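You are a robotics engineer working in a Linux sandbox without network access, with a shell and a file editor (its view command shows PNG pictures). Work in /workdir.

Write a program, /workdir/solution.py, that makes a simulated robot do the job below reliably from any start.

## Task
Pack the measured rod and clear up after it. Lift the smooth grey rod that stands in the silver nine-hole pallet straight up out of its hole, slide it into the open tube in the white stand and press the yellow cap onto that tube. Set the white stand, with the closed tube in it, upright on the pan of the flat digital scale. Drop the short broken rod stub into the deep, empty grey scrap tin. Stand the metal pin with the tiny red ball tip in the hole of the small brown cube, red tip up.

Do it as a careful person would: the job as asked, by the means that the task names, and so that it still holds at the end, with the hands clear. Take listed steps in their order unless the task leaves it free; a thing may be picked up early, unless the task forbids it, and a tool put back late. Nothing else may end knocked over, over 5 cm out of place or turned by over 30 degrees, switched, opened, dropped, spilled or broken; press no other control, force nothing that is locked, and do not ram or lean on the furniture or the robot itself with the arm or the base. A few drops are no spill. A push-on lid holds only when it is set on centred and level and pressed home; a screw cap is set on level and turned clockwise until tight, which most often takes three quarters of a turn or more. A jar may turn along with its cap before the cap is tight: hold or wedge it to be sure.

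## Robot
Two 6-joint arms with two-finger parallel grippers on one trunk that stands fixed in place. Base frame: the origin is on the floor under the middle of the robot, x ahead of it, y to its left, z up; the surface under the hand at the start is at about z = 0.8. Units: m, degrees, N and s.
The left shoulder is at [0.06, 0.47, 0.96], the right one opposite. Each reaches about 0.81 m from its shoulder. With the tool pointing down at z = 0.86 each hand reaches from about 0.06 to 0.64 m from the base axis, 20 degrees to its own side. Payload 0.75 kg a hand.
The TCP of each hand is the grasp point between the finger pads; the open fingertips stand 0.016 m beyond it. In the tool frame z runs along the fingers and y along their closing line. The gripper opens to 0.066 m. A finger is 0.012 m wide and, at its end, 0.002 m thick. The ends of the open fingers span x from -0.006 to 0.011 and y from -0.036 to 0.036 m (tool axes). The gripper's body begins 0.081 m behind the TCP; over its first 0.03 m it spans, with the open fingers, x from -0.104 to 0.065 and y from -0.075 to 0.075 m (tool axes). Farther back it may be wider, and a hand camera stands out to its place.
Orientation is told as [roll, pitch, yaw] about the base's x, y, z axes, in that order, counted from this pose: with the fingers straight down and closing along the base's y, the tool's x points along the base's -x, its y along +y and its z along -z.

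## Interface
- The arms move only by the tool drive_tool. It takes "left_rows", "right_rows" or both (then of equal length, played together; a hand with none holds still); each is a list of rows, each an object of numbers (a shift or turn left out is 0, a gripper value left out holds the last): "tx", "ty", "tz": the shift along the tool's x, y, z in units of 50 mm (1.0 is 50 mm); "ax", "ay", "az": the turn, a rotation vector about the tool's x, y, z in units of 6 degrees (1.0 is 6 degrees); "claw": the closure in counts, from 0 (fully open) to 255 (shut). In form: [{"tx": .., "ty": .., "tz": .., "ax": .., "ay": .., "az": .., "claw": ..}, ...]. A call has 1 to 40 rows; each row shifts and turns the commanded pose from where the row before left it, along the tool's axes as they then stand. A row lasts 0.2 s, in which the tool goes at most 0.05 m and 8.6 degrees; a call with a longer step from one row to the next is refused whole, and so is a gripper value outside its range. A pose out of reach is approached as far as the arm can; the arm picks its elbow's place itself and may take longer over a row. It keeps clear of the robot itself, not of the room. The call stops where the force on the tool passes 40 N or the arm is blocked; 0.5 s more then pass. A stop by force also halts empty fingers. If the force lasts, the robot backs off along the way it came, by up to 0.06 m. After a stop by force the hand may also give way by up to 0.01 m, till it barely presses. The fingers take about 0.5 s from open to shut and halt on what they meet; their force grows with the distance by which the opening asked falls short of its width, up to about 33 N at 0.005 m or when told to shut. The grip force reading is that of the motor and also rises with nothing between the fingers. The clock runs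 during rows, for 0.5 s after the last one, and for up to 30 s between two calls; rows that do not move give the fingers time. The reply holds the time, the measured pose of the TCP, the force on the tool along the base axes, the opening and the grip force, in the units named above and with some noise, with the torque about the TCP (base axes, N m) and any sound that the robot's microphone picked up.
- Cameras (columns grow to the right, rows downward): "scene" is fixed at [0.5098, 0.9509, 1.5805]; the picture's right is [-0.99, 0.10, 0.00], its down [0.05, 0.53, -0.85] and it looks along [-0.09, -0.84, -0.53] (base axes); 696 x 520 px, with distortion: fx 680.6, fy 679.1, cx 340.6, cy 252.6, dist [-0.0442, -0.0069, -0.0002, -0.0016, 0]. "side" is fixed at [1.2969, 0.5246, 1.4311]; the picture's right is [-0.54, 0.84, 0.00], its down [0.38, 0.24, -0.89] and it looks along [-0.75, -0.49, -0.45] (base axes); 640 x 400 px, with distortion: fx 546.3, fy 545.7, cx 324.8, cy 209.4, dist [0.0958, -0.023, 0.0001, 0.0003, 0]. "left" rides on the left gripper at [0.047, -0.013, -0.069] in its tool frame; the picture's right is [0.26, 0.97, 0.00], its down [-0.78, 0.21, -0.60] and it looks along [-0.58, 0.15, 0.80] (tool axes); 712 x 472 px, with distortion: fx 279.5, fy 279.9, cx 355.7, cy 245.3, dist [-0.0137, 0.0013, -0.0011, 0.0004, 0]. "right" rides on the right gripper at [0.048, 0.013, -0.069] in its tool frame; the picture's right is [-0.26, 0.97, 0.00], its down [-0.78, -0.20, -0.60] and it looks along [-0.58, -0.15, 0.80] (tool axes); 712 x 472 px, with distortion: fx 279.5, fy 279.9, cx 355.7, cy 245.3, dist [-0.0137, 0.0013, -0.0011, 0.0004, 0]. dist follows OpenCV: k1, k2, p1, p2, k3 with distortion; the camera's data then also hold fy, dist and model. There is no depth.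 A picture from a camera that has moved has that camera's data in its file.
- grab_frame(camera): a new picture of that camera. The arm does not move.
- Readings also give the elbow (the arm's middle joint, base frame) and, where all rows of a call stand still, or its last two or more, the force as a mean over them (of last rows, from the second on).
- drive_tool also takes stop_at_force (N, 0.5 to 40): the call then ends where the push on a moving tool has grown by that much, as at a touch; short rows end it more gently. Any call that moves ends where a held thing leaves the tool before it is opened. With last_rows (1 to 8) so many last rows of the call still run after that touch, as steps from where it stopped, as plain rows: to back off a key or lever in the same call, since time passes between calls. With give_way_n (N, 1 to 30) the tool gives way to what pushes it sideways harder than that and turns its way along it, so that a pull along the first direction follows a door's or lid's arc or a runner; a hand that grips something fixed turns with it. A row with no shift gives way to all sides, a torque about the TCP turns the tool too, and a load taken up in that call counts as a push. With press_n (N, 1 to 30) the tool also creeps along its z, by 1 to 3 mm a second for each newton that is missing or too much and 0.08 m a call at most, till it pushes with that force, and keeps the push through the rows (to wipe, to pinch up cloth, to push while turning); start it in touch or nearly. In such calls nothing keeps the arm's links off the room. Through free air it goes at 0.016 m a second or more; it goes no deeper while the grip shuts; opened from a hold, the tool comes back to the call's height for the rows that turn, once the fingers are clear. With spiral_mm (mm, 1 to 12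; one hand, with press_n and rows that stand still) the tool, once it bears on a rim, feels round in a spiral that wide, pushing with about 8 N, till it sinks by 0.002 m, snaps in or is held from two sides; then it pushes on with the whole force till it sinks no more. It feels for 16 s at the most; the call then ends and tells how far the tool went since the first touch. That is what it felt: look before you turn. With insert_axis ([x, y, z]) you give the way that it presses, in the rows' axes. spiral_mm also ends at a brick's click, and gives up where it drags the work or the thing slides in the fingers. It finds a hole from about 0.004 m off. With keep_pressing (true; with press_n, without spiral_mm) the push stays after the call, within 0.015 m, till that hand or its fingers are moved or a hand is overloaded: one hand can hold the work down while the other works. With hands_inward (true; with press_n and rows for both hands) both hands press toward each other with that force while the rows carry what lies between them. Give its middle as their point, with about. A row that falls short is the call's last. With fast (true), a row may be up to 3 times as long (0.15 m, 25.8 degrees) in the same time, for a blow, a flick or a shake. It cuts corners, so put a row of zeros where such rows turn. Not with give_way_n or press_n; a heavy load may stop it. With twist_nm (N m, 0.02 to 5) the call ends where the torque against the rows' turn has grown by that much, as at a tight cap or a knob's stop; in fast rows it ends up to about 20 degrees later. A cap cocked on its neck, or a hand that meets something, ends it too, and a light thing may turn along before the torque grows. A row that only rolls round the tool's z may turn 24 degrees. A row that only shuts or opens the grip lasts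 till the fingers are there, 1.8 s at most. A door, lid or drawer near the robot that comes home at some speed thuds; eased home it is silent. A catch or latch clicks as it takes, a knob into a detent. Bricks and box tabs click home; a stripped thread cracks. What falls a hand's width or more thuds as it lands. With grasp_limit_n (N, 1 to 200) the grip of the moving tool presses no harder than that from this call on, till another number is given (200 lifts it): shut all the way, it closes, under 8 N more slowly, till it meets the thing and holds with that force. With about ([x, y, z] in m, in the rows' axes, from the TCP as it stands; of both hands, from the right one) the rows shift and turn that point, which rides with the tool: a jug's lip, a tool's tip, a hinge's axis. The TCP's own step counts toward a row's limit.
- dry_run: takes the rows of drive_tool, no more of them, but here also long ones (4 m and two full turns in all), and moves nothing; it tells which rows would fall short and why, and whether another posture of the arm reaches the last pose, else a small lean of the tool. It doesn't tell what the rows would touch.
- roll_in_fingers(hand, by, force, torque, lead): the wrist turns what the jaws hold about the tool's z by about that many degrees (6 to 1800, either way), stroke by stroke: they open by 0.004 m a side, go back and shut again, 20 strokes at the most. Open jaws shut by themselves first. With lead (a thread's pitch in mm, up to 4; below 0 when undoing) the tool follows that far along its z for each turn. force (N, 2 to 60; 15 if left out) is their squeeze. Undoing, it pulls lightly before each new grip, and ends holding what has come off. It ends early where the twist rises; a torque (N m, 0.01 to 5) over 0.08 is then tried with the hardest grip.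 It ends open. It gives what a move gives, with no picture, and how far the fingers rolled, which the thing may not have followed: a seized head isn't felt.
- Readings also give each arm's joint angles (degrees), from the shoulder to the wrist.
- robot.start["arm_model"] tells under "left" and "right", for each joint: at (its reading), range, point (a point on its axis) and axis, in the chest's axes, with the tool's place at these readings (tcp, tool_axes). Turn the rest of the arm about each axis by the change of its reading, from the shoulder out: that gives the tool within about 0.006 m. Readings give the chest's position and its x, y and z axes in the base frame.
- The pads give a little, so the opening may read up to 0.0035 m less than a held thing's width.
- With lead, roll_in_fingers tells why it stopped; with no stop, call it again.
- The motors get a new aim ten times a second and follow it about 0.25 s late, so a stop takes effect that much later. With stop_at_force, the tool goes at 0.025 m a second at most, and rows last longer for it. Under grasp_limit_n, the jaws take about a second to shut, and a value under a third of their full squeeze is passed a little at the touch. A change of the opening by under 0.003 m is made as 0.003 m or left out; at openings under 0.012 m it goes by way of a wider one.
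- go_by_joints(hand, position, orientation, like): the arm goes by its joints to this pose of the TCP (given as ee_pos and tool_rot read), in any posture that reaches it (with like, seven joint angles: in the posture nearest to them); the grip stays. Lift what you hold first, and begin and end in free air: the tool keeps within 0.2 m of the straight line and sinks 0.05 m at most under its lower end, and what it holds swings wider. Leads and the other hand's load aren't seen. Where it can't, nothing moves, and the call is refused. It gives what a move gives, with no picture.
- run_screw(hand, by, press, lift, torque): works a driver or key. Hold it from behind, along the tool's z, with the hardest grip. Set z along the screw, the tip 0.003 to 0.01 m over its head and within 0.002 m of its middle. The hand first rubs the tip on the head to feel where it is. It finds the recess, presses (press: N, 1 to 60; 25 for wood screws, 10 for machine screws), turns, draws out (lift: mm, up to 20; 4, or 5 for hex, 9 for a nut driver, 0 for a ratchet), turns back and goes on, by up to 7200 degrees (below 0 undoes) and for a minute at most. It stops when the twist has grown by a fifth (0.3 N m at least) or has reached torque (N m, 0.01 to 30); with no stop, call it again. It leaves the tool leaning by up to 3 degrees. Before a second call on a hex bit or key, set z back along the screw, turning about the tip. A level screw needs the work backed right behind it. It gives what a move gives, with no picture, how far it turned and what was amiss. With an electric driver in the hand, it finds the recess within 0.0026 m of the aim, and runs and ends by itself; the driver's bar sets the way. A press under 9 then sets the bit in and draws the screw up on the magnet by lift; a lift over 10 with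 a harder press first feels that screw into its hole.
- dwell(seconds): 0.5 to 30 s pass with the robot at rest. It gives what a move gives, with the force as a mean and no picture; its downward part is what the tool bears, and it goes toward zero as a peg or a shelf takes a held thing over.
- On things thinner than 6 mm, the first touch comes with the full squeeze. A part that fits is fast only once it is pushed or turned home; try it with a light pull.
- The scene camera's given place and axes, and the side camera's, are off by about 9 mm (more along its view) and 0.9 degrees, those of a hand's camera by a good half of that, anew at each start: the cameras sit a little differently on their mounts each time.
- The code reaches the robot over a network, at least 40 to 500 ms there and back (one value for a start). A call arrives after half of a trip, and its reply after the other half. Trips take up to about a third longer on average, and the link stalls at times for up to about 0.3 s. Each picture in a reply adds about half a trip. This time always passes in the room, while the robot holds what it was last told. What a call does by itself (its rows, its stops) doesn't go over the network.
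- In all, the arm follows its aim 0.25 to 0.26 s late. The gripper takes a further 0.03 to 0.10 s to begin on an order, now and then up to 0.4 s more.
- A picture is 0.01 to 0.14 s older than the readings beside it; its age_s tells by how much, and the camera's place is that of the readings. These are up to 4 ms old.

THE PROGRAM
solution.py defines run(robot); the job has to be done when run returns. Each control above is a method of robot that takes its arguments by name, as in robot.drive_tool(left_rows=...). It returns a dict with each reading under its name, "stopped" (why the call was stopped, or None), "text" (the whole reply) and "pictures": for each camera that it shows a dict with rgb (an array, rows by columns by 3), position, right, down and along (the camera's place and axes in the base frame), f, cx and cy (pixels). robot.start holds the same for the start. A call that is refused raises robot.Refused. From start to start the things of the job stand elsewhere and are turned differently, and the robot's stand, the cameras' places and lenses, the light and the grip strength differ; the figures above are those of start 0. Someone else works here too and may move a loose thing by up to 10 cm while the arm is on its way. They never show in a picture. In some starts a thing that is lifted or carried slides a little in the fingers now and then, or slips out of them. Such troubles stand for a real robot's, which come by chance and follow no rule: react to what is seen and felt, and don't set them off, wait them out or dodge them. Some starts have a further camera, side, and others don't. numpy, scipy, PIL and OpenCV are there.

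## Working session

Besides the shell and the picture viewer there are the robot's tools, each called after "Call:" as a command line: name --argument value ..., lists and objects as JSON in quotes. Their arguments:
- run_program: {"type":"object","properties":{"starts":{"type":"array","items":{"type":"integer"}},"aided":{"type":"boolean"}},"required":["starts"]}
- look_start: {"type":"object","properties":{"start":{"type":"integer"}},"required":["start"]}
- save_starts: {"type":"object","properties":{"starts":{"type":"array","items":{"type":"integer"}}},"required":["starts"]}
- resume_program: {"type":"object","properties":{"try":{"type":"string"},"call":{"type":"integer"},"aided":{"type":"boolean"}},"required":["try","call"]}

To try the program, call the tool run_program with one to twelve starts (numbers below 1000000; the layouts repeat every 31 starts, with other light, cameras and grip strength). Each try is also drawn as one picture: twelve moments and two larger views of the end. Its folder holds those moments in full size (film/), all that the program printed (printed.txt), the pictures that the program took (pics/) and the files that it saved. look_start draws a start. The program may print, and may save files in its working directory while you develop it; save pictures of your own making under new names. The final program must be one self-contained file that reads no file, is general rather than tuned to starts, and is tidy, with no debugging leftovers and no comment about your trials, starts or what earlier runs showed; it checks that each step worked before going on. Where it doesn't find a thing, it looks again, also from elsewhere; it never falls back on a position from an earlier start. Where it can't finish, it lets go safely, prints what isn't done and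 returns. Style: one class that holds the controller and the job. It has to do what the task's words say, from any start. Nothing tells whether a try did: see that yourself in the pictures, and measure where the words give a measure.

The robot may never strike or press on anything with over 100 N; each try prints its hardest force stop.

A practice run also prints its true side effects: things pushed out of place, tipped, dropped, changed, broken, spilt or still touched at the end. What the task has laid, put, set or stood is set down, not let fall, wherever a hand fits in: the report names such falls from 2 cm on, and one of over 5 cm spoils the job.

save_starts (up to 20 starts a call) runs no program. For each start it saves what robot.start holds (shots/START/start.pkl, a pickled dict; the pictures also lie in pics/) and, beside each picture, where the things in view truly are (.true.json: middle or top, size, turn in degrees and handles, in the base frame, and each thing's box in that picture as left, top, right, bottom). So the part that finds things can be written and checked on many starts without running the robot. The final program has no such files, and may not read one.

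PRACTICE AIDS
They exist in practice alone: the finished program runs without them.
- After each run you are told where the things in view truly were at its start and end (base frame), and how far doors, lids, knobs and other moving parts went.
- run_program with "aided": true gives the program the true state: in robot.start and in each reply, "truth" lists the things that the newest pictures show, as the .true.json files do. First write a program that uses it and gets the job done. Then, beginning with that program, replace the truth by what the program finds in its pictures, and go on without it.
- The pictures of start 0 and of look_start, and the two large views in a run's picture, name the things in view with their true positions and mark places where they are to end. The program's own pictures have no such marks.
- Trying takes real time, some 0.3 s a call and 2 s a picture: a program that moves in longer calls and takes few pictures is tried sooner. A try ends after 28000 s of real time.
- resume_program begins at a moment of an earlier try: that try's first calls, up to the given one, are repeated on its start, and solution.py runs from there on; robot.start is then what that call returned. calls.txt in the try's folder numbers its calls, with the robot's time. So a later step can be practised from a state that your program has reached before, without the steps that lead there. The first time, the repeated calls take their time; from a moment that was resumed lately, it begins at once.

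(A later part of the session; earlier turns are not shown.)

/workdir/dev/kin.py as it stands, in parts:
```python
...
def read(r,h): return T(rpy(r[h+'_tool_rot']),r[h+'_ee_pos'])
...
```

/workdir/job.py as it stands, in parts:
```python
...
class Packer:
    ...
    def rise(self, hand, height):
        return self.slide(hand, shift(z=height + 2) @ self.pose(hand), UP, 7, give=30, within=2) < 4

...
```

```bash
cd /workdir; cat src/40_model.py src/90_run.py
```

```text
# ---------------------------------------------------------------- the job

OPEN = 66.0
# The right arm's base fixes where the model's bench lies and how it is turned.
BASE_DOUBT = {"right": spread(0.1, 4, 0.5, 0.01), "left": spread(8, 4, 0.5, 1)}
JOINT_DOUBT = np.array([0.01, 0.6, 0.6, 3, 2, 2.5]) * DEG
PLAY = spread(0.3, 0.3, 0.07, 0.07)
PIVOTING = np.array([1, 0.1, 1, 0.1 * DEG, 5 * DEG, 0.1 * DEG])
# A joint sags past its command by SAG, and by LOAD_SAG more under the stand. It sticks until it is wound up by STICK,
# which it is for steps from NOTICE on, and creeps in over CREEP seconds.
SAG = np.array([0.0, 0.6, 0.0, 0.0, 0.15, 0.0]) * DEG
LOAD_SAG = np.array([0.0, 1.1, 0.3, 0.0, 0.6, 0.0]) * DEG
STICK = np.array([0.16, 1.05, 0.36, 0.18, 0.2, 0.18]) * DEG
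NOTICE = np.array([0.06, 0.15, 0.1, 0.2, 0.1, 0.2]) * DEG
CREEP = np.array([12.0, 40.0, 8.0, 10.0, 8.0, 10.0])
CRUISE = 180.0
WORK_AREA = np.array([[200, -580], [760, 420]])
PAD, TOES = np.array([1.0, 0.0, 4.0]), np.array([[-4.0, 0.0, 16.0], [8.5, 0.0, 16.0]])
ATTEMPTS = 10
# The cost of a pose in which the hand may brush against something; such a pose is the last resort.
TIGHT = 100.0
# Where each thing is to go, and how wide the fingers open for it.
TARGETS = {"rod": "tube", "cap": "tube", "stand": "scale", "stub": "tin", "pin": "cube"}
OPENINGS = {"rod": 34.0, "cap": 48.0, "stand": 60.0, "stub": 30.0, "pin": 26.0}
# The heights over its foot at which a round thing can be gripped, the best one first, and the hand's best lean to it.
HOLDS = {
    "rod": Record(heights=(84, 92, 72, 50, 28, 12), lean=30),
    "cap": Record(heights=(18, 13), lean=22),
    "stub": Record(heights=(18, 12)),
    "pin": Record(heights=(44, 54, 63, 30, 12), lean=45),
}
# What a thing sits in or on when it is in its place, and the height of its foot there.
SEATS = {"tube": ("stand", 0.0), "rod": ("tube", TUBE_FLOOR), "cap": ("tube", CAP_HOME), "pin": ("cube", CUBE_FLOOR)}
# A thing enters its seat on a slant and tipped by some degrees, so that one edge catches first. The route of its foot
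# is in (mm past the seat's middle as seen from the camera, mm over the rim, degrees of tip away from the camera).
ROUTES = {
    "rod": [(-28, 19, -15), (6.5, 12, -15), (-1.5, -2, -15), (-0.2, -6, -15), (0, -12, 0)],
    "cap": [(-1, 25, -16), (-1.5, 12, -16), (-4.5, 6, -16), (-2.5, 1, -16), (1.5, -0.8, -16), (2.5, -1.5, -9),
            (4, -3.3, -9), (4.5, -4.2, 0), (5, -5.5, 0)],
    "pin": [(-15, 21, 19), (-7.5, 10, 19), (-3, 3.5, 19), (1.7, -1.5, 19), (2.7, -3.2, 0), (2.2, -11, 0)],
}
SURVEY = [(460, -330), (460, -450), (330, -330), (460, -200), (340, -100), (580, -130), (560, 30), (400, 100)]
UPRIGHT, LYING, UPSIDE_DOWN = turn(), turn(y=np.pi / 2), turn(y=np.pi)
# The ways in which the small things may rest, each with the height of what they rest on.
LEANING = [(turn(y=82 * DEG), PALLET_TOP),
           *[(turn(y=angle * DEG), 0.0) for angle in (79, 68, 59, 52, 46, 40, 35, 29, 21)]]
RESTS = {
    "rod": [(rest, floor) for rest in (LYING, UPRIGHT) for floor in (0.0, SCALE_TOP, PALLET_TOP)] + LEANING,
    "pin": [(LYING, floor) for floor in (PALLET_TOP, 0.0, SCALE_TOP)] + [(UPRIGHT, 0.0)] + LEANING
           + [(rest @ UPSIDE_DOWN, floor) for rest, floor in LEANING],
    "cap": [(rest, floor) for floor in (0.0, SCALE_TOP, STAND_TOP) for rest in (UPRIGHT, LYING, UPSIDE_DOWN)],
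    "stub": [(rest, floor) for floor in (0.0, TIN_FLOOR, SCALE_TOP) for rest in (UPRIGHT, LYING)],
    "stand": [(UPRIGHT, floor) for floor in (0.0, SCALE_TOP)],
    "tube": [],
}


class Packer:
    """The controller and the job."""

    def __init__(self, robot):
        self.robot = robot
        self.reply = robot.start
        self.links = {hand: read_links(robot.start, hand) for hand in HANDS}
        self.command = {hand: read_pose(robot.start, hand) for hand in HANDS}
        self.windup = {hand: np.zeros(6) for hand in HANDS}
        self.searches = dict.fromkeys(SHAPES, 0)
        self.presses, self.snapped = 0, False
        self.album, self.homes = [], {}
        self.nodes = {}
        self.covariance = np.zeros((0, 0))
        for hand in HANDS:
            shoulder = shift(*self.links[hand][0])
            mount = invert(self.command[hand]) @ read_camera(robot.start["pictures"][hand])
            self.add_node(hand + " base", None, shoulder, BASE_DOUBT[hand])
            self.add_node(hand + " arm", hand + " base", invert(shoulder), JOINT_DOUBT)
            self.nodes[hand + " arm"].joints = self.joints(hand)
            self.add_node(hand, hand + " arm", np.eye(4), PLAY)
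            self.add_node(hand + " camera", hand, mount, spread(3.5, 5, 0.5, 0.5))
        self.add_node("scene camera", None, read_camera(robot.start["pictures"]["scene"]), spread(12, 20, 1.2, 1.2))
        for name in SHAPES:
            self.add_node(name, None, shift(*WORK_AREA.mean(0)), np.zeros(6))
        self.lenses = {hand: self.label(develop(robot.start["pictures"][hand]), hand) for hand in HANDS}

    # ------------------------------------------------------------ the model

    def add_node(self, name, parent, pose, deviations):
        span = slice(len(self.covariance), len(self.covariance) + 6)
        self.nodes[name] = Record(parent=parent, pose=pose, span=span, known=False, joints=None, offsets=np.zeros(6))
        self.covariance = np.pad(self.covariance, (0, 6))
        self.covariance[span, span] = np.diag(deviations ** 2)

    def chain(self, name):
        """A node's pose over the bench, and the step that each unknown of the model gives it."""
        if name is None:
            return np.eye(4), np.zeros((6, len(self.covariance)))
        node = self.nodes[name]
        pose, steps = self.chain(node.parent)
        pose = pose @ node.pose
        steps[:, node.span] = adjoint(pose)
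        if node.joints is not None:
            tool, by_joint = forward(self.links[name.split()[0]], node.joints + node.offsets)
            steps[:, node.span] @= by_joint
            pose = pose @ tool
        return pose, steps

    def relative(self, origin, name):
        """The same for a node as seen from another one, with the steps in its own axes."""
        (base, base_steps), (pose, steps) = self.chain(origin), self.chain(name)
        return invert(base) @ pose, adjoint(invert(pose)) @ (steps - base_steps)

    def pose(self, name, origin=None):
        return invert(self.chain(origin)[0]) @ self.chain(name)[0]

    def top(self, name):
        return carry(self.pose(name), UP * SHAPES[name].top)

    def middle(self, name):
        return carry(self.pose(name), UP * SHAPES[name].top * (0.5 if tilt(self.pose(name)) > 0.3 else 1))

    def lineage(self, name):
        """A thing, after the things that carry it."""
        return self.lineage(self.nodes[name].parent) + [name] if name in SHAPES else []

    def known(self):
        return [name for name in SHAPES if all(self.nodes[each].known for each in self.lineage(name))]

    def riders(self, name):
        """The known things that move with a node."""
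        direct = [other for other in self.known() if self.nodes[other].parent == name]
        return direct + [rider for other in direct for rider in self.riders(other)]

    def put(self, name, parent, pose, deviations):
        """Begin anew with a thing, at a pose in its parent's axes."""
        node = self.nodes[name]
        node.parent, node.pose, node.known = parent, pose, True
        self.covariance[node.span] = self.covariance[:, node.span] = 0
        self.loosen(name, deviations)

    def seat(self, name):
        """Take a thing to be in its seat."""
        parent, height = SEATS[name]
        self.put(name, parent, shift(z=height), spread(0.7, 3 if name == "cap" else 0.3, 0.7, 1))

    def reverse(self, name):
        """Take a loose thing to be the other way round."""
        self.put(name, None, self.pose(name) @ shift(z=SHAPES[name].top) @ UPSIDE_DOWN, spread(1.5, 0.5, 0.5, 2))

    def others(self, name):
        """The known things that don't move with a node."""
        return [other for other in self.known() if other != name and other not in self.riders(name)]

    def loosen(self, name, deviations, about=None):
        """Allow for a thing having moved, in the axes of the pose about (else upright ones at its foot)."""
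        pose, span = self.pose(name), self.nodes[name].span
        steps = adjoint(invert(pose) @ (shift(*pose[:3, 3]) if about is None else about)) * deviations
        self.covariance[span, span] += steps @ steps.T

    def attach(self, name, parent):
        """From now on a thing moves with another node."""
        node = self.nodes[name]
        change = np.eye(len(self.covariance))
        node.pose, change[node.span] = self.relative(parent, name)
        node.parent = parent
        self.covariance = change @ self.covariance @ change.T

    def assume(self, postures):
        """Set the arms' readings. What was learnt about an arm's play fades as its posture changes."""
        for hand, joints in postures.items():
            arm, play = self.nodes[hand + " arm"], self.nodes[hand]
            kept = np.exp(-length(joints - arm.joints) / (20 * DEG))
            arm.joints = joints
            play.pose = from_step(kept * to_step(play.pose))
            self.covariance[play.span] *= kept
            self.covariance[:, play.span] *= kept
            self.covariance[play.span, play.span] += (1 - kept ** 2) * np.diag(PLAY ** 2)

    def correct(self, origin, name, fit):
        """Take in a measurement of a thing's pose as seen from another node (an iterated Kalman step)."""
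        taken = np.zeros(len(self.covariance))
        for _ in range(3):
            view, steps = self.relative(origin, name)
            shared = self.covariance @ steps.T
            gain = shared @ np.linalg.inv(np.eye(6) + fit.weight @ steps @ shared)
            change = gain @ (fit.pull + fit.weight @ (to_step(invert(view) @ fit.view) + steps @ taken)) - taken
            taken += change
            for node in self.nodes.values():
                if node.joints is None:
                    node.pose = node.pose @ from_step(change[node.span])
                else:
                    node.offsets = node.offsets + change[node.span]
        self.covariance = self.covariance - gain @ fit.weight @ shared.T
        self.covariance = (self.covariance + self.covariance.T) / 2

    def snapshot(self):
        return copy.deepcopy((self.nodes, self.covariance))

    def restore(self, snapshot):
        self.nodes, self.covariance = copy.deepcopy(snapshot)

    # ------------------------------------------------------------ seeing

    def blockers(self, picture, name, bench):
        """The bodies that may hide a thing, as planes in the axes of a camera that sees the bench at a pose."""
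        bodies = [(bench @ self.pose(other), [part, *SHAPES[other].mouths], 0.7)
                  for other in self.known() if other != name for part in SHAPES[other].solids]
        if picture.source in HANDS:
            gap = picture.gap + 15 * (self.nodes[name].parent == picture.source)
            bodies += [(invert(self.nodes[picture.camera].pose), [part], 1.5) for part in fingers(gap)]
        else:
            bodies += [(bench @ self.pose(hand), [part], 5)
                       for hand in HANDS for part in fingers(self.gap(hand)) + PALM]
        return [[carry_planes(pose, part.planes + [0, 0, 0, margin]) for part in parts]
                for pose, parts, margin in bodies]

    def appearance(self, name, pose):
        """The shape that a thing shows at a pose."""
        if name == "pin" and self.nodes[name].parent in HANDS:
            return HELD_PIN
        if name == "stand" or abs(pose[2, 2]) < 0.7 and self.nodes[name].parent is None:
            return LOOKS.get((name, self.support(carry(pose, UP * SHAPES[name].top / 2), name)), SHAPES[name])
        return SHAPES[name]

    def marks_in_sight(self, picture, name, view):
        """The marks of a thing that a picture shows if it has the pose view, and their share."""
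        marks = outline(self.appearance(name, self.pose(name)), view, 3 / picture.focal[0])
        blockers = self.blockers(picture, name, view @ invert(self.pose(name)))
        seen = in_sight(picture, carry(view, marks[:, :3]), blockers)
        return marks[seen], worth(marks) @ seen if seen.sum() >= 12 else 0.0

    def observe(self, picture, name):
        """Correct the model by where a picture shows a thing. Gives the fit, or None if it can't be seen."""
        self.assume(picture.joints)
        believed, steps = self.relative(picture.camera, name)
        doubt = steps @ self.covariance @ steps.T
        doubt += FIT_SLACK + 0.003 * np.diag(np.diag(doubt))
        marks, shown = self.marks_in_sight(picture, name, believed)
        if shown < 0.25:
            return None
        view = scan(picture, marks, believed, doubt)
        marks, shown = self.marks_in_sight(picture, name, view)
        if shown < 0.25:
            return None
        fit = fit_outline(picture, self.appearance(name, self.pose(name)), marks, view, believed, doubt)
        fit.shown = shown
        if fit.match >= MATCH:
            self.correct(picture.camera, name, fit)
        return fit

    def unsettle(self, name, extent):
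        """Allow for a thing having slid in the fingers, or having been pushed where it stands."""
        parent = self.nodes[name].parent
        if parent in HANDS:
            self.loosen(name, PIVOTING * extent, self.pose(parent) @ shift(*PAD))
            self.loosen(name, spread(0, 5, 0, 0) * extent, self.pose(name))
        elif parent is None:
            self.loosen(name, spread(7 * extent, 0.2, 0.1, 5 * extent))
        else:
            self.loosen(name, spread(0.6, 0.5, 2, 0) * extent)

    def track(self, picture, name):
        """Observe a thing, and take it as shifted only if the picture clearly says so."""
        before = self.snapshot()
        still = self.observe(picture, name)
        if still is None:
            return None
        unmoved, rival = self.snapshot(), still.match + (0.1 if still.surprise < 8 else -0.05)
        for extent in (1, 2.5) if still.match < MATCH else (1,):
            self.restore(before)
            self.unsettle(name, extent)
            moved = self.observe(picture, name)
            if moved and moved.match >= max(MATCH + 0.1 * (extent > 1), rival):
                return moved
        self.restore(unmoved)
        return still

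    def label(self, picture, source):
        """Note on a picture where it was taken from."""
        picture.source, picture.camera, picture.joints = source, source + " camera", {}
        picture.eye = self.pose(picture.camera)[:3, 3]
        if source in HANDS:
            picture.joints, picture.gap = {source: self.joints(source)}, self.gap(source)
        return picture

    def photograph(self, source):
        return self.label(develop(self.robot.grab_frame(camera=source)["pictures"][source]), source)

    def look(self, hand, *watched):
        """Take a picture and follow every known thing in it; the watched ones may have been shifted."""
        picture = self.photograph(hand)
        watched = dict.fromkeys(each for name in watched for each in self.lineage(name) if each in self.known())
        fits = {name: self.observe(picture, name) for name in self.known() if name not in watched}
        fits.update({name: self.track(picture, name) for name in watched})
        picture.fits = {name: fit for name, fit in fits.items() if fit}
        picture.seen = {name for name, fit in picture.fits.items() if fit.match >= MATCH}
        return picture

    def explain(self, picture):
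        """Blank out the outlines of the known things, for a search of a picture."""
        self.assume(picture.joints)
        mask = np.ones(picture.size[::-1], np.uint8)
        for name in self.known():
            view = self.pose(name, picture.camera)
            columns, rows = np.rint(project(picture, carry(view, self.marks_in_sight(picture, name, view)[0][:, :3]))).T
            mask[rows.astype(int), columns.astype(int)] = 0
        picture.unexplained = cv2.erode(mask, np.ones((7, 7)))

    def bench_map(self, pictures, name, level, cell):
        """The pictures' edges, laid over one another on a level above the bench."""
        ticks = [np.arange(low, high, cell) for low, high in WORK_AREA.T]
        cells = grid(*ticks, level).reshape(len(ticks[0]), -1, 3)
        total, weights = 0, 0
        for picture in pictures:
            self.assume(picture.joints)
            camera = self.pose(picture.camera)
            points = carry(invert(camera), cells)
            coarse = points[2::4, 2::4]
            seen = in_sight(picture, coarse.reshape(-1, 3), self.blockers(picture, name, invert(camera)))
            steepness = (camera[2, 3] - level) / length(coarse)
            weight = cv2.resize(seen.reshape(steepness.shape) * (steepness > 0.45) * steepness ** 2, cells.shape[1::-1])
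            total = total + weight * edge_map(picture, points, SHAPES[name].parts[0].tint)
            weights = weights + weight
        return total / (weights + 0.3)

    def support(self, point, without=None):
        """The height of the surface under a point."""
        floors = {"pallet": PALLET_TOP, "stand": STAND_TOP, "scale": SCALE_TOP, "tin": TIN_FLOOR}
        tops = [floor for name, floor in floors.items() if self.nodes[name].known and name != without
                and outside(SHAPES[name].solids[0].planes, carry(invert(self.pose(name)), [[*point[:2], 14]]))[0] < 0]
        return max(tops, default=0.0)

    def overlaps(self, name, pose):
        """Whether a thing at a pose would lie inside another one."""
        core = carry(pose, np.linspace(0.2, 0.8, 7)[:, None] * UP * SHAPES[name].top)
        return any(outside(SHAPES[other].solids[0].planes, carry(invert(self.pose(other)), core)).min() < 0
                   for other in self.others(name) if not SHAPES[other].mouths)

    def guesses(self, pictures, name, rest, floor):
        """Poses at which a thing may rest on a level: rest turns it onto the side that is down."""
        thing, rest = SHAPES[name], resting(name, rest, floor)
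        cell = 2.5 if thing.width > 30 else 1.5
        marks = outline(self.appearance(name, rest), turn(x=np.pi) @ shift(z=-5000) @ rest, cell / 5000)
        heights = carry(rest, marks[:, :3] * (UP if thing.period == 0 else 1))[:, 2]
        levels, layers = np.unique(max(heights) + 8 * np.rint((heights - max(heights)) / 8), return_inverse=True)
        fields = [self.bench_map(pictures, name, level, cell) for level in levels]
        marks[:, :3], marks[:, 3:6] = carry(rest, marks[:, :3]), marks[:, 3:6] @ rest[:3, :3].T
        yaws = np.arange(0, (thing.period if stands(rest) else 360) * DEG + 1e-6, 3 * cell / length(marks[:, :2]).max())
        poses = []
        for _, row, column, yaw in best_places(fields, layers, cell, marks, yaws):
            place = WORK_AREA[0] + cell * np.array([row, column])
            pose = shift(*place) @ turn(z=yaw) @ rest
            if self.support(place) == floor and not self.overlaps(name, pose):
                poses.append(pose)
        return poses[:4]

    def options(self, pictures, name, rests):
        """Where a thing may be, as lists of (parent, pose, deviations); the usual places come first."""
        snug = spread(0.6, 0.3, 0.6, 1)
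        if name == "rod" and "pallet" in self.known():
            yield [("pallet", shift(x, y, PALLET_HOLE_FLOOR), snug) for x, y in PALLET_HOLES]
        across = 25 if len(pictures) == 1 else 4
        for rest, floor in rests:
            doubt = spread(across, 4, 4, 4) if 0.01 < abs(rest[2, 2]) < 0.999 else spread(across, 0.2, 0.1, 4)
            yield [(None, pose, doubt) for pose in self.guesses(pictures, name, rest, floor)]
        parent, height = SEATS.get(name, (None, 0))
        if parent in self.known():
            yield [(parent, shift(z=level), snug) for level in [height] + [TUBE_TOP] * (name == "cap")]

    def evidence(self, pictures, name):
        """How well pictures bear out a thing's place; below zero, they speak against it."""
        return sum(fit.shown * (fit.match - 0.5) for picture in pictures if (fit := self.observe(picture, name)))

    def is_scenery(self, name):
        """Whether the survey already showed what is now taken for a thing, when the thing itself was elsewhere."""
        return length(self.middle(name) - self.homes[name]) > 20 and self.evidence(self.album, name) > 0

    def find(self, pictures, name, rests=None):
        """Search pictures for a thing, and adopt the place that they bear out best."""
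        self.attach(name, None)
        self.nodes[name].known = False
        before = best = self.snapshot()
        for picture in pictures:
            self.explain(picture)
        most = 0.0
        for options in self.options(pictures, name, rests or RESTS.get(name, [(UPRIGHT, 0.0)])):
            for parent, pose, deviations in options:
                self.put(name, parent, pose, deviations)
                # A guess that is free to tip finds edges more easily, and needs more of them.
                evidence, found = self.evidence(pictures, name) - 0.3 - 3 * deviations[3], self.snapshot()
                if evidence > most and not (name in self.homes and self.is_scenery(name)):
                    most, best = evidence, found
                self.restore(before)
            if most > 0.2 * len(pictures) * (name in self.homes):
                break
        self.restore(best)
        self.assume({hand: self.joints(hand) for hand in HANDS})
        return most > 0



def run(robot):
    Packer(robot).work()
```

```bash
cd /workdir; cat src/30_vision.py; cat dev/wrapper_solution.py
```

```text
# ---------------------------------------------------------------- pictures

GAMMA = 2.2
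LINEAR = np.linspace(0, 1, 256, dtype=np.float32) ** GAMMA
MATCH = 0.6
FIT_SLACK = np.diag(spread(0.4, 0.4, 0.3, 0.3) ** 2)


def soft(rgb):
    return cv2.GaussianBlur(rgb.astype(np.float32), (0, 0), 1.1)


def slope_right(rgb):
    return cv2.Sobel(soft(rgb), cv2.CV_32F, 1, 0, scale=1 / 8)


def slope_down(rgb):
    return cv2.Sobel(soft(rgb), cv2.CV_32F, 0, 1, scale=1 / 8)


def linear_light(rgb):
    return cv2.GaussianBlur(cv2.LUT(rgb, LINEAR), (0, 0), 0.6)


def develop(shot):
    """A picture with its grain and its lens."""
    rgb = np.ascontiguousarray(shot["rgb"], np.uint8)
    return Record(rgb=rgb, grain=1.5 + 3 * np.median(np.abs(slope_right(rgb))), size=np.array(rgb.shape[1::-1]),
                  focal=np.array([shot["f"], shot["fy"]]), centre=np.array([shot["cx"], shot["cy"]]),
                  distortion=shot["dist"][:4])


def project(picture, points):
    """The pixels of points given in the camera's axes."""
    x, y = np.moveaxis(points[..., :2] / np.maximum(points[..., 2:], 1), -1, 0)
    k1, k2, p1, p2 = picture.distortion
    square = np.minimum(x * x + y * y, 4)
    gain = 1 + square * (k1 + k2 * square) + 2 * (square < 4) * (p1 * y + p2 * x)
    return np.stack([x * gain + p2 * square, y * gain + p1 * square], -1) * picture.focal + picture.centre


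def sample(picture, layer, pixels):
    """A layer (a filter) of a picture at a table of pixels; only the part around them is worked out."""
    flat = np.clip(pixels.reshape(-1, 2), 0, picture.size - 1).astype(np.float32)
    left, top, width, height = cv2.boundingRect(flat)
    corner = np.maximum([left - 6, top - 6], 0)
    part = layer(picture.rgb[corner[1]:top + height + 7, corner[0]:left + width + 7])
    return cv2.remap(part, (flat - corner.astype(np.float32)).reshape(pixels.shape), None, cv2.INTER_LINEAR)


def crosses(planes, rays):
    """Which of the rays from the origin pass through a convex body."""
    rates = planes[:, :3] @ rays.T + 1e-9
    reach = planes[:, 3:] / rates
    return np.where(rates < 0, reach, 0).max(0, initial=0) < np.where(rates > 0, reach, 1).min(0, initial=1)


def in_sight(picture, points, blockers):
    """Which points lie in the picture and behind no blocker: a convex body, with its mouth if it is hollow."""
    pixels = project(picture, points)
    seen = (points[:, 2] > 20) & (pixels > 4).all(1) & (pixels < picture.size - 5).all(1)
    for body, *mouths in blockers:
        rays = points[seen] - 2 * unit(points[seen])
        seen[seen] = np.any([~crosses(body, rays)] + [crosses(mouth, rays) for mouth in mouths], axis=0)
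    return seen


def outline(thing, view, spacing):
    """Marks on a thing's outlines, spacing (an angle) apart, for its pose view in the camera's axes.

    A mark is a row of point, tangent (both in the thing's axes), tint and group.
    """
    marks = [np.zeros((0, 10))]
    for part in thing.parts:
        seen = carry(view, part.points)
        ahead = seen[:, 2] > 10
        if ahead.mean() < 0.4:
            continue
        if part.planes is not None:
            flat = (1000 * seen[ahead, :2] / seen[ahead, 2:]).astype(np.float32)
            ring = part.points[ahead][cv2.convexHull(flat, returnPoints=False)[:, 0]]
        elif not part.facing:
            ring = part.points[::-1]
        elif -part.facing * view[:3, 2] @ seen[0] * np.ptp(part.points[:, 0]) > 0.7 * spacing * length(seen[0]) ** 2:
            ring = part.points[::-part.facing]
        else:
            continue
        ring = np.vstack([ring, ring[:1]])
        run = np.r_[0, np.cumsum(length(np.diff(unit(carry(view, ring)), axis=0)))]
        count = int(np.clip(run[-1] / spacing, 12, 200))
        stops = (np.arange(count) + 0.5) * run[-1] / count
        points = np.stack([np.interp(stops, run, column) for column in ring.T], 1)
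        tangents = unit(np.diff(ring, axis=0)[np.searchsorted(run, stops) - 1])
        rows = np.c_[points, tangents, np.tile([*part.tint, part.group], (count, 1))]
        if part is thing.parts[0] and thing.width < 30:
            rows[np.abs(tangents[:, 2]) < 0.7, 9] = 2
        near = ((invert(view)[:2, 3] - points[:, :2]) * points[:, :2]).sum(1) > 0
        marks.append(rows[near if part.rim else points[:, 2] >= part.above])
    return np.vstack(marks)


def worth(marks):
    """Weights for marks, such that small groups are not drowned by large ones."""
    groups = marks[:, 9].astype(int)
    weights = 1 / np.sqrt(np.bincount(groups)[groups])
    return weights / weights.sum()


def lay(picture, marks, view):
    """The marks' pixels, their outward normals, and how far a step of the thing moves them along these."""
    points = carry(view, marks[:, :3])
    pixels = project(picture, points)
    along = unit(project(picture, carry(view, marks[:, :3] + 0.01 * marks[:, 3:6])) - pixels)
    normals = along[:, ::-1] * [1, -1]
    across = normals * picture.focal / points[:, 2:]
    pull = np.c_[across, -(across * points[:, :2]).sum(1) / points[:, 2]] @ view[:3, :3]
    return pixels, normals, np.c_[pull, np.cross(marks[:, :3], pull)]


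def contrast(marks, falls):
    """The strength of each mark's kind of edge, from the colours' outward falls (mark, place, colour)."""
    tints = marks[:, None, 6:9]
    return np.where(tints.any(2), (falls * tints).sum(2), np.sqrt((falls ** 2).mean(2)))


def gradients(picture, marks, pixels, normals):
    """The strength of each mark's kind of edge at pixels (mark, place), across the outline and along it."""
    right, down = (sample(picture, slope, pixels) for slope in (slope_right, slope_down))
    x, y = normals.astype(np.float32).T[:, :, None, None]
    return contrast(marks, -right * x - down * y).clip(0), np.abs(contrast(marks, right * y - down * x))


def scan(picture, marks, believed, doubt):
    """Try a grid of poses along the ways in which doubt moves the marks most, and give the best one."""
    marks = marks[::1 + len(marks) // 100]
    pixels, normals, _ = lay(picture, marks, believed)
    ways = np.linalg.cholesky(doubt).T
    moves = 100 * np.array([project(picture, carry(believed @ from_step(way / 100), marks[:, :3])) - pixels
                            for way in ways])
    mixes, sizes, _ = np.linalg.svd(moves.reshape(6, -1) / np.sqrt(len(marks)), full_matrices=False)
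    counts = np.minimum((sizes[:3] * [2, 2, 1]).astype(int), [28, 28, 3])
    ticks = [3 * np.arange(-count, count + 1) / max(count, 1) for count in counts]
    trials = grid(*ticks) @ mixes[:, :3].T
    across, along = gradients(picture, marks, pixels[:, None] + trials @ moves.transpose(1, 0, 2), normals)
    score = worth(marks) @ (across ** 2 / (across ** 2 + 4 * along ** 2 + picture.grain ** 2))
    return believed @ from_step(trials[np.argmax(score * (1 - length(trials) ** 2 / 80))] @ ways)


def edges(picture, marks, pixels, normals, reach):
    """For each mark: how far out its edge lies, how clear it is (0 to 1), and how much brighter inside."""
    ticks = np.arange(-np.ceil(reach) - 1, np.ceil(reach) + 1.1, 0.5)
    lines = pixels[:, None] + ticks[:, None] * normals[:, None]
    beside = (normals[:, ::-1] * [1, -1])[:, None]
    light = sum(sample(picture, linear_light, lines + side * beside) for side in (-1, 0, 1)) / 3
    to_grey = 255 / GAMMA * (light.mean((1, 2), keepdims=True) + 1e-3) ** (1 / GAMMA - 1)
    strength = contrast(marks, (light[:, :-2] - light[:, 2:]) * to_grey)
    inner, middle, outer = strength[:, :-2], strength[:, 1:-1], strength[:, 2:]
    peaks = (middle >= inner) & (middle > outer) & (middle > picture.grain)
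    best = (peaks * np.sqrt(np.abs(middle)) * np.exp(-0.8 * (ticks[2:-2] / reach) ** 2)).argmax(1)
    at = np.arange(len(marks)), best
    found = peaks.any(1)
    offsets = ticks[best + 2] + (inner[at] - outer[at]) / np.minimum(inner[at] - 2 * middle[at] + outer[at], -1e-6) / 4
    within, without = light[:, :-4][at].mean(1), light[:, 4:][at].mean(1)
    return found * offsets, found * np.clip(middle[at] / 15, 0, 1), (within - without) / (within + without + 1e-3)


def fit_outline(picture, thing, marks, view, believed, doubt):
    """Move a thing from the pose view until its marks lie on edges; doubt is the covariance of believed.

    Gives the pose, what the edges alone tell of it (weight and pull), and the share of marks matched.
    A seventh unknown takes up the glare that makes bright things look larger.
    """
    prior = np.zeros((7, 7))
    prior[:6, :6], prior[6, 6] = np.linalg.inv(doubt), 1 / 0.4 ** 2
    slopes = lay(picture, marks, view)[2]
    widest = np.sqrt(((slopes @ doubt) * slopes).sum(1).max())
    trust = min(1, 25 / len(marks)) / thing.blur ** 2
    for reach in np.r_[np.geomspace(np.clip(widest, 3, 7), 2, 4), 2]:
        pixels, normals, slopes = lay(picture, marks, view)
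        offsets, clear, glare = edges(picture, marks, pixels, normals, reach)
        slopes = np.c_[slopes, glare]
        back = np.r_[to_step(invert(view) @ believed), 0]
        step = np.zeros(7)
        for width in (0.6, 0.4, 0.3, 0.3):
            weighted = slopes.T * trust * clear / (1 + ((offsets - slopes @ step) / (width * reach)) ** 2)
            weight, pull = weighted @ slopes, weighted @ offsets
            step = np.linalg.solve(weight + prior, pull + prior @ back)
        last, view = view, view @ from_step(step[:6])
    across, along = gradients(picture, marks, (pixels + offsets[:, None] * normals)[:, None], normals)
    near = np.abs(offsets - slopes @ step) < 0.8 + thing.slack * length(slopes[:, :3])
    groups = marks[:, 9].astype(int)
    matched = near & (clear > 0) & (across > 1.5 * along)[:, 0]
    washed_out = thing.pale & (groups != 1) & ~matched & (sample(picture, soft, pixels[:, None]).mean((1, 2)) > 240)
    counts = np.bincount(groups, ~washed_out) + 1e-6
    shares = np.bincount(groups, matched) / counts
    leak = weight[:6, 6] / (weight[6, 6] + prior[6, 6])
    surprise = back @ prior @ back
    return Record(view=last, weight=weight[:6, :6] - np.outer(leak, weight[6, :6]), pull=pull[:6] - leak * pull[6],
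                  match=np.average(shares, weights=np.minimum(counts, 12)) * (surprise < 40), surprise=surprise)


def edge_map(picture, points, tint):
    """Unexplained edges at a grid of points (camera's axes), as complex numbers that hold twice their direction."""
    pixels = project(picture, points).astype(np.float32)
    colours = sample(picture, soft, pixels)
    if tint.min() < 0 < tint.max():
        colours = (colours @ tint)[..., None]
    along_x, along_y = np.gradient(colours, axis=(0, 1))
    slopes = along_x + 1j * along_y
    unexplained = cv2.remap(picture.unexplained, pixels, None, cv2.INTER_NEAREST)
    return unexplained * (slopes ** 2).mean(2) / ((np.abs(slopes) ** 2).mean(2) + picture.grain ** 2)


def best_places(fields, layers, cell, marks, yaws):
    """Where marks seen from above best fit the edge maps of their layers: rows of score, cell indices and yaw."""
    size = [fft.next_fast_len(side) for side in fields[0].shape]
    spectra = fft.fft2(np.array(fields, np.complex64), size)
    points, normals = (marks[:, 0] + 1j * marks[:, 1]) / cell, marks[:, 4] - 1j * marks[:, 3]
    best, best_yaw = np.zeros(size, np.float32), np.zeros(size)
    for yaw in yaws:
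        turned = np.rint(points * np.exp(1j * yaw))
        template = np.zeros_like(spectra)
        np.add.at(template, (layers, turned.real.astype(int), turned.imag.astype(int)),
                  worth(marks) * (normals * np.exp(1j * yaw)) ** 2)
        score = fft.ifft2((spectra * fft.fft2(template).conj()).sum(0)).real
        best_yaw[score > best] = yaw
        best = np.maximum(best, score)
    rows, columns = np.nonzero((best == cv2.dilate(best, np.ones((9, 9)))) & (best > 0.05))
    places = np.c_[best[rows, columns], rows, columns, best_yaw[rows, columns]]
    return places[np.argsort(-places[:, 0])[:60]]


import sys; sys.path.insert(0,'/workdir/dev')
from wrap import *
def run(robot): main(robot)
```

```bash
cd /workdir; sed -i 's/UP, 7, give=30, within=2) < 4/UP, 7, give=45, within=2) < 4/' src/50_move.py; dev/build.sh; grep -n "give=45" job.py; cp job.py solution.py; python3 -c "import ast;ast.parse(open('solution.py').read())"; wc -l solution.py
```

```text
1101:        return self.slide(hand, shift(z=height + 2) @ self.pose(hand), UP, 7, give=45, within=2) < 4
1632:        self.slide(hand, shift(*push) @ self.pose(hand), -UP, 3, self.foot("cap"), give=45)
1756 solution.py
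```

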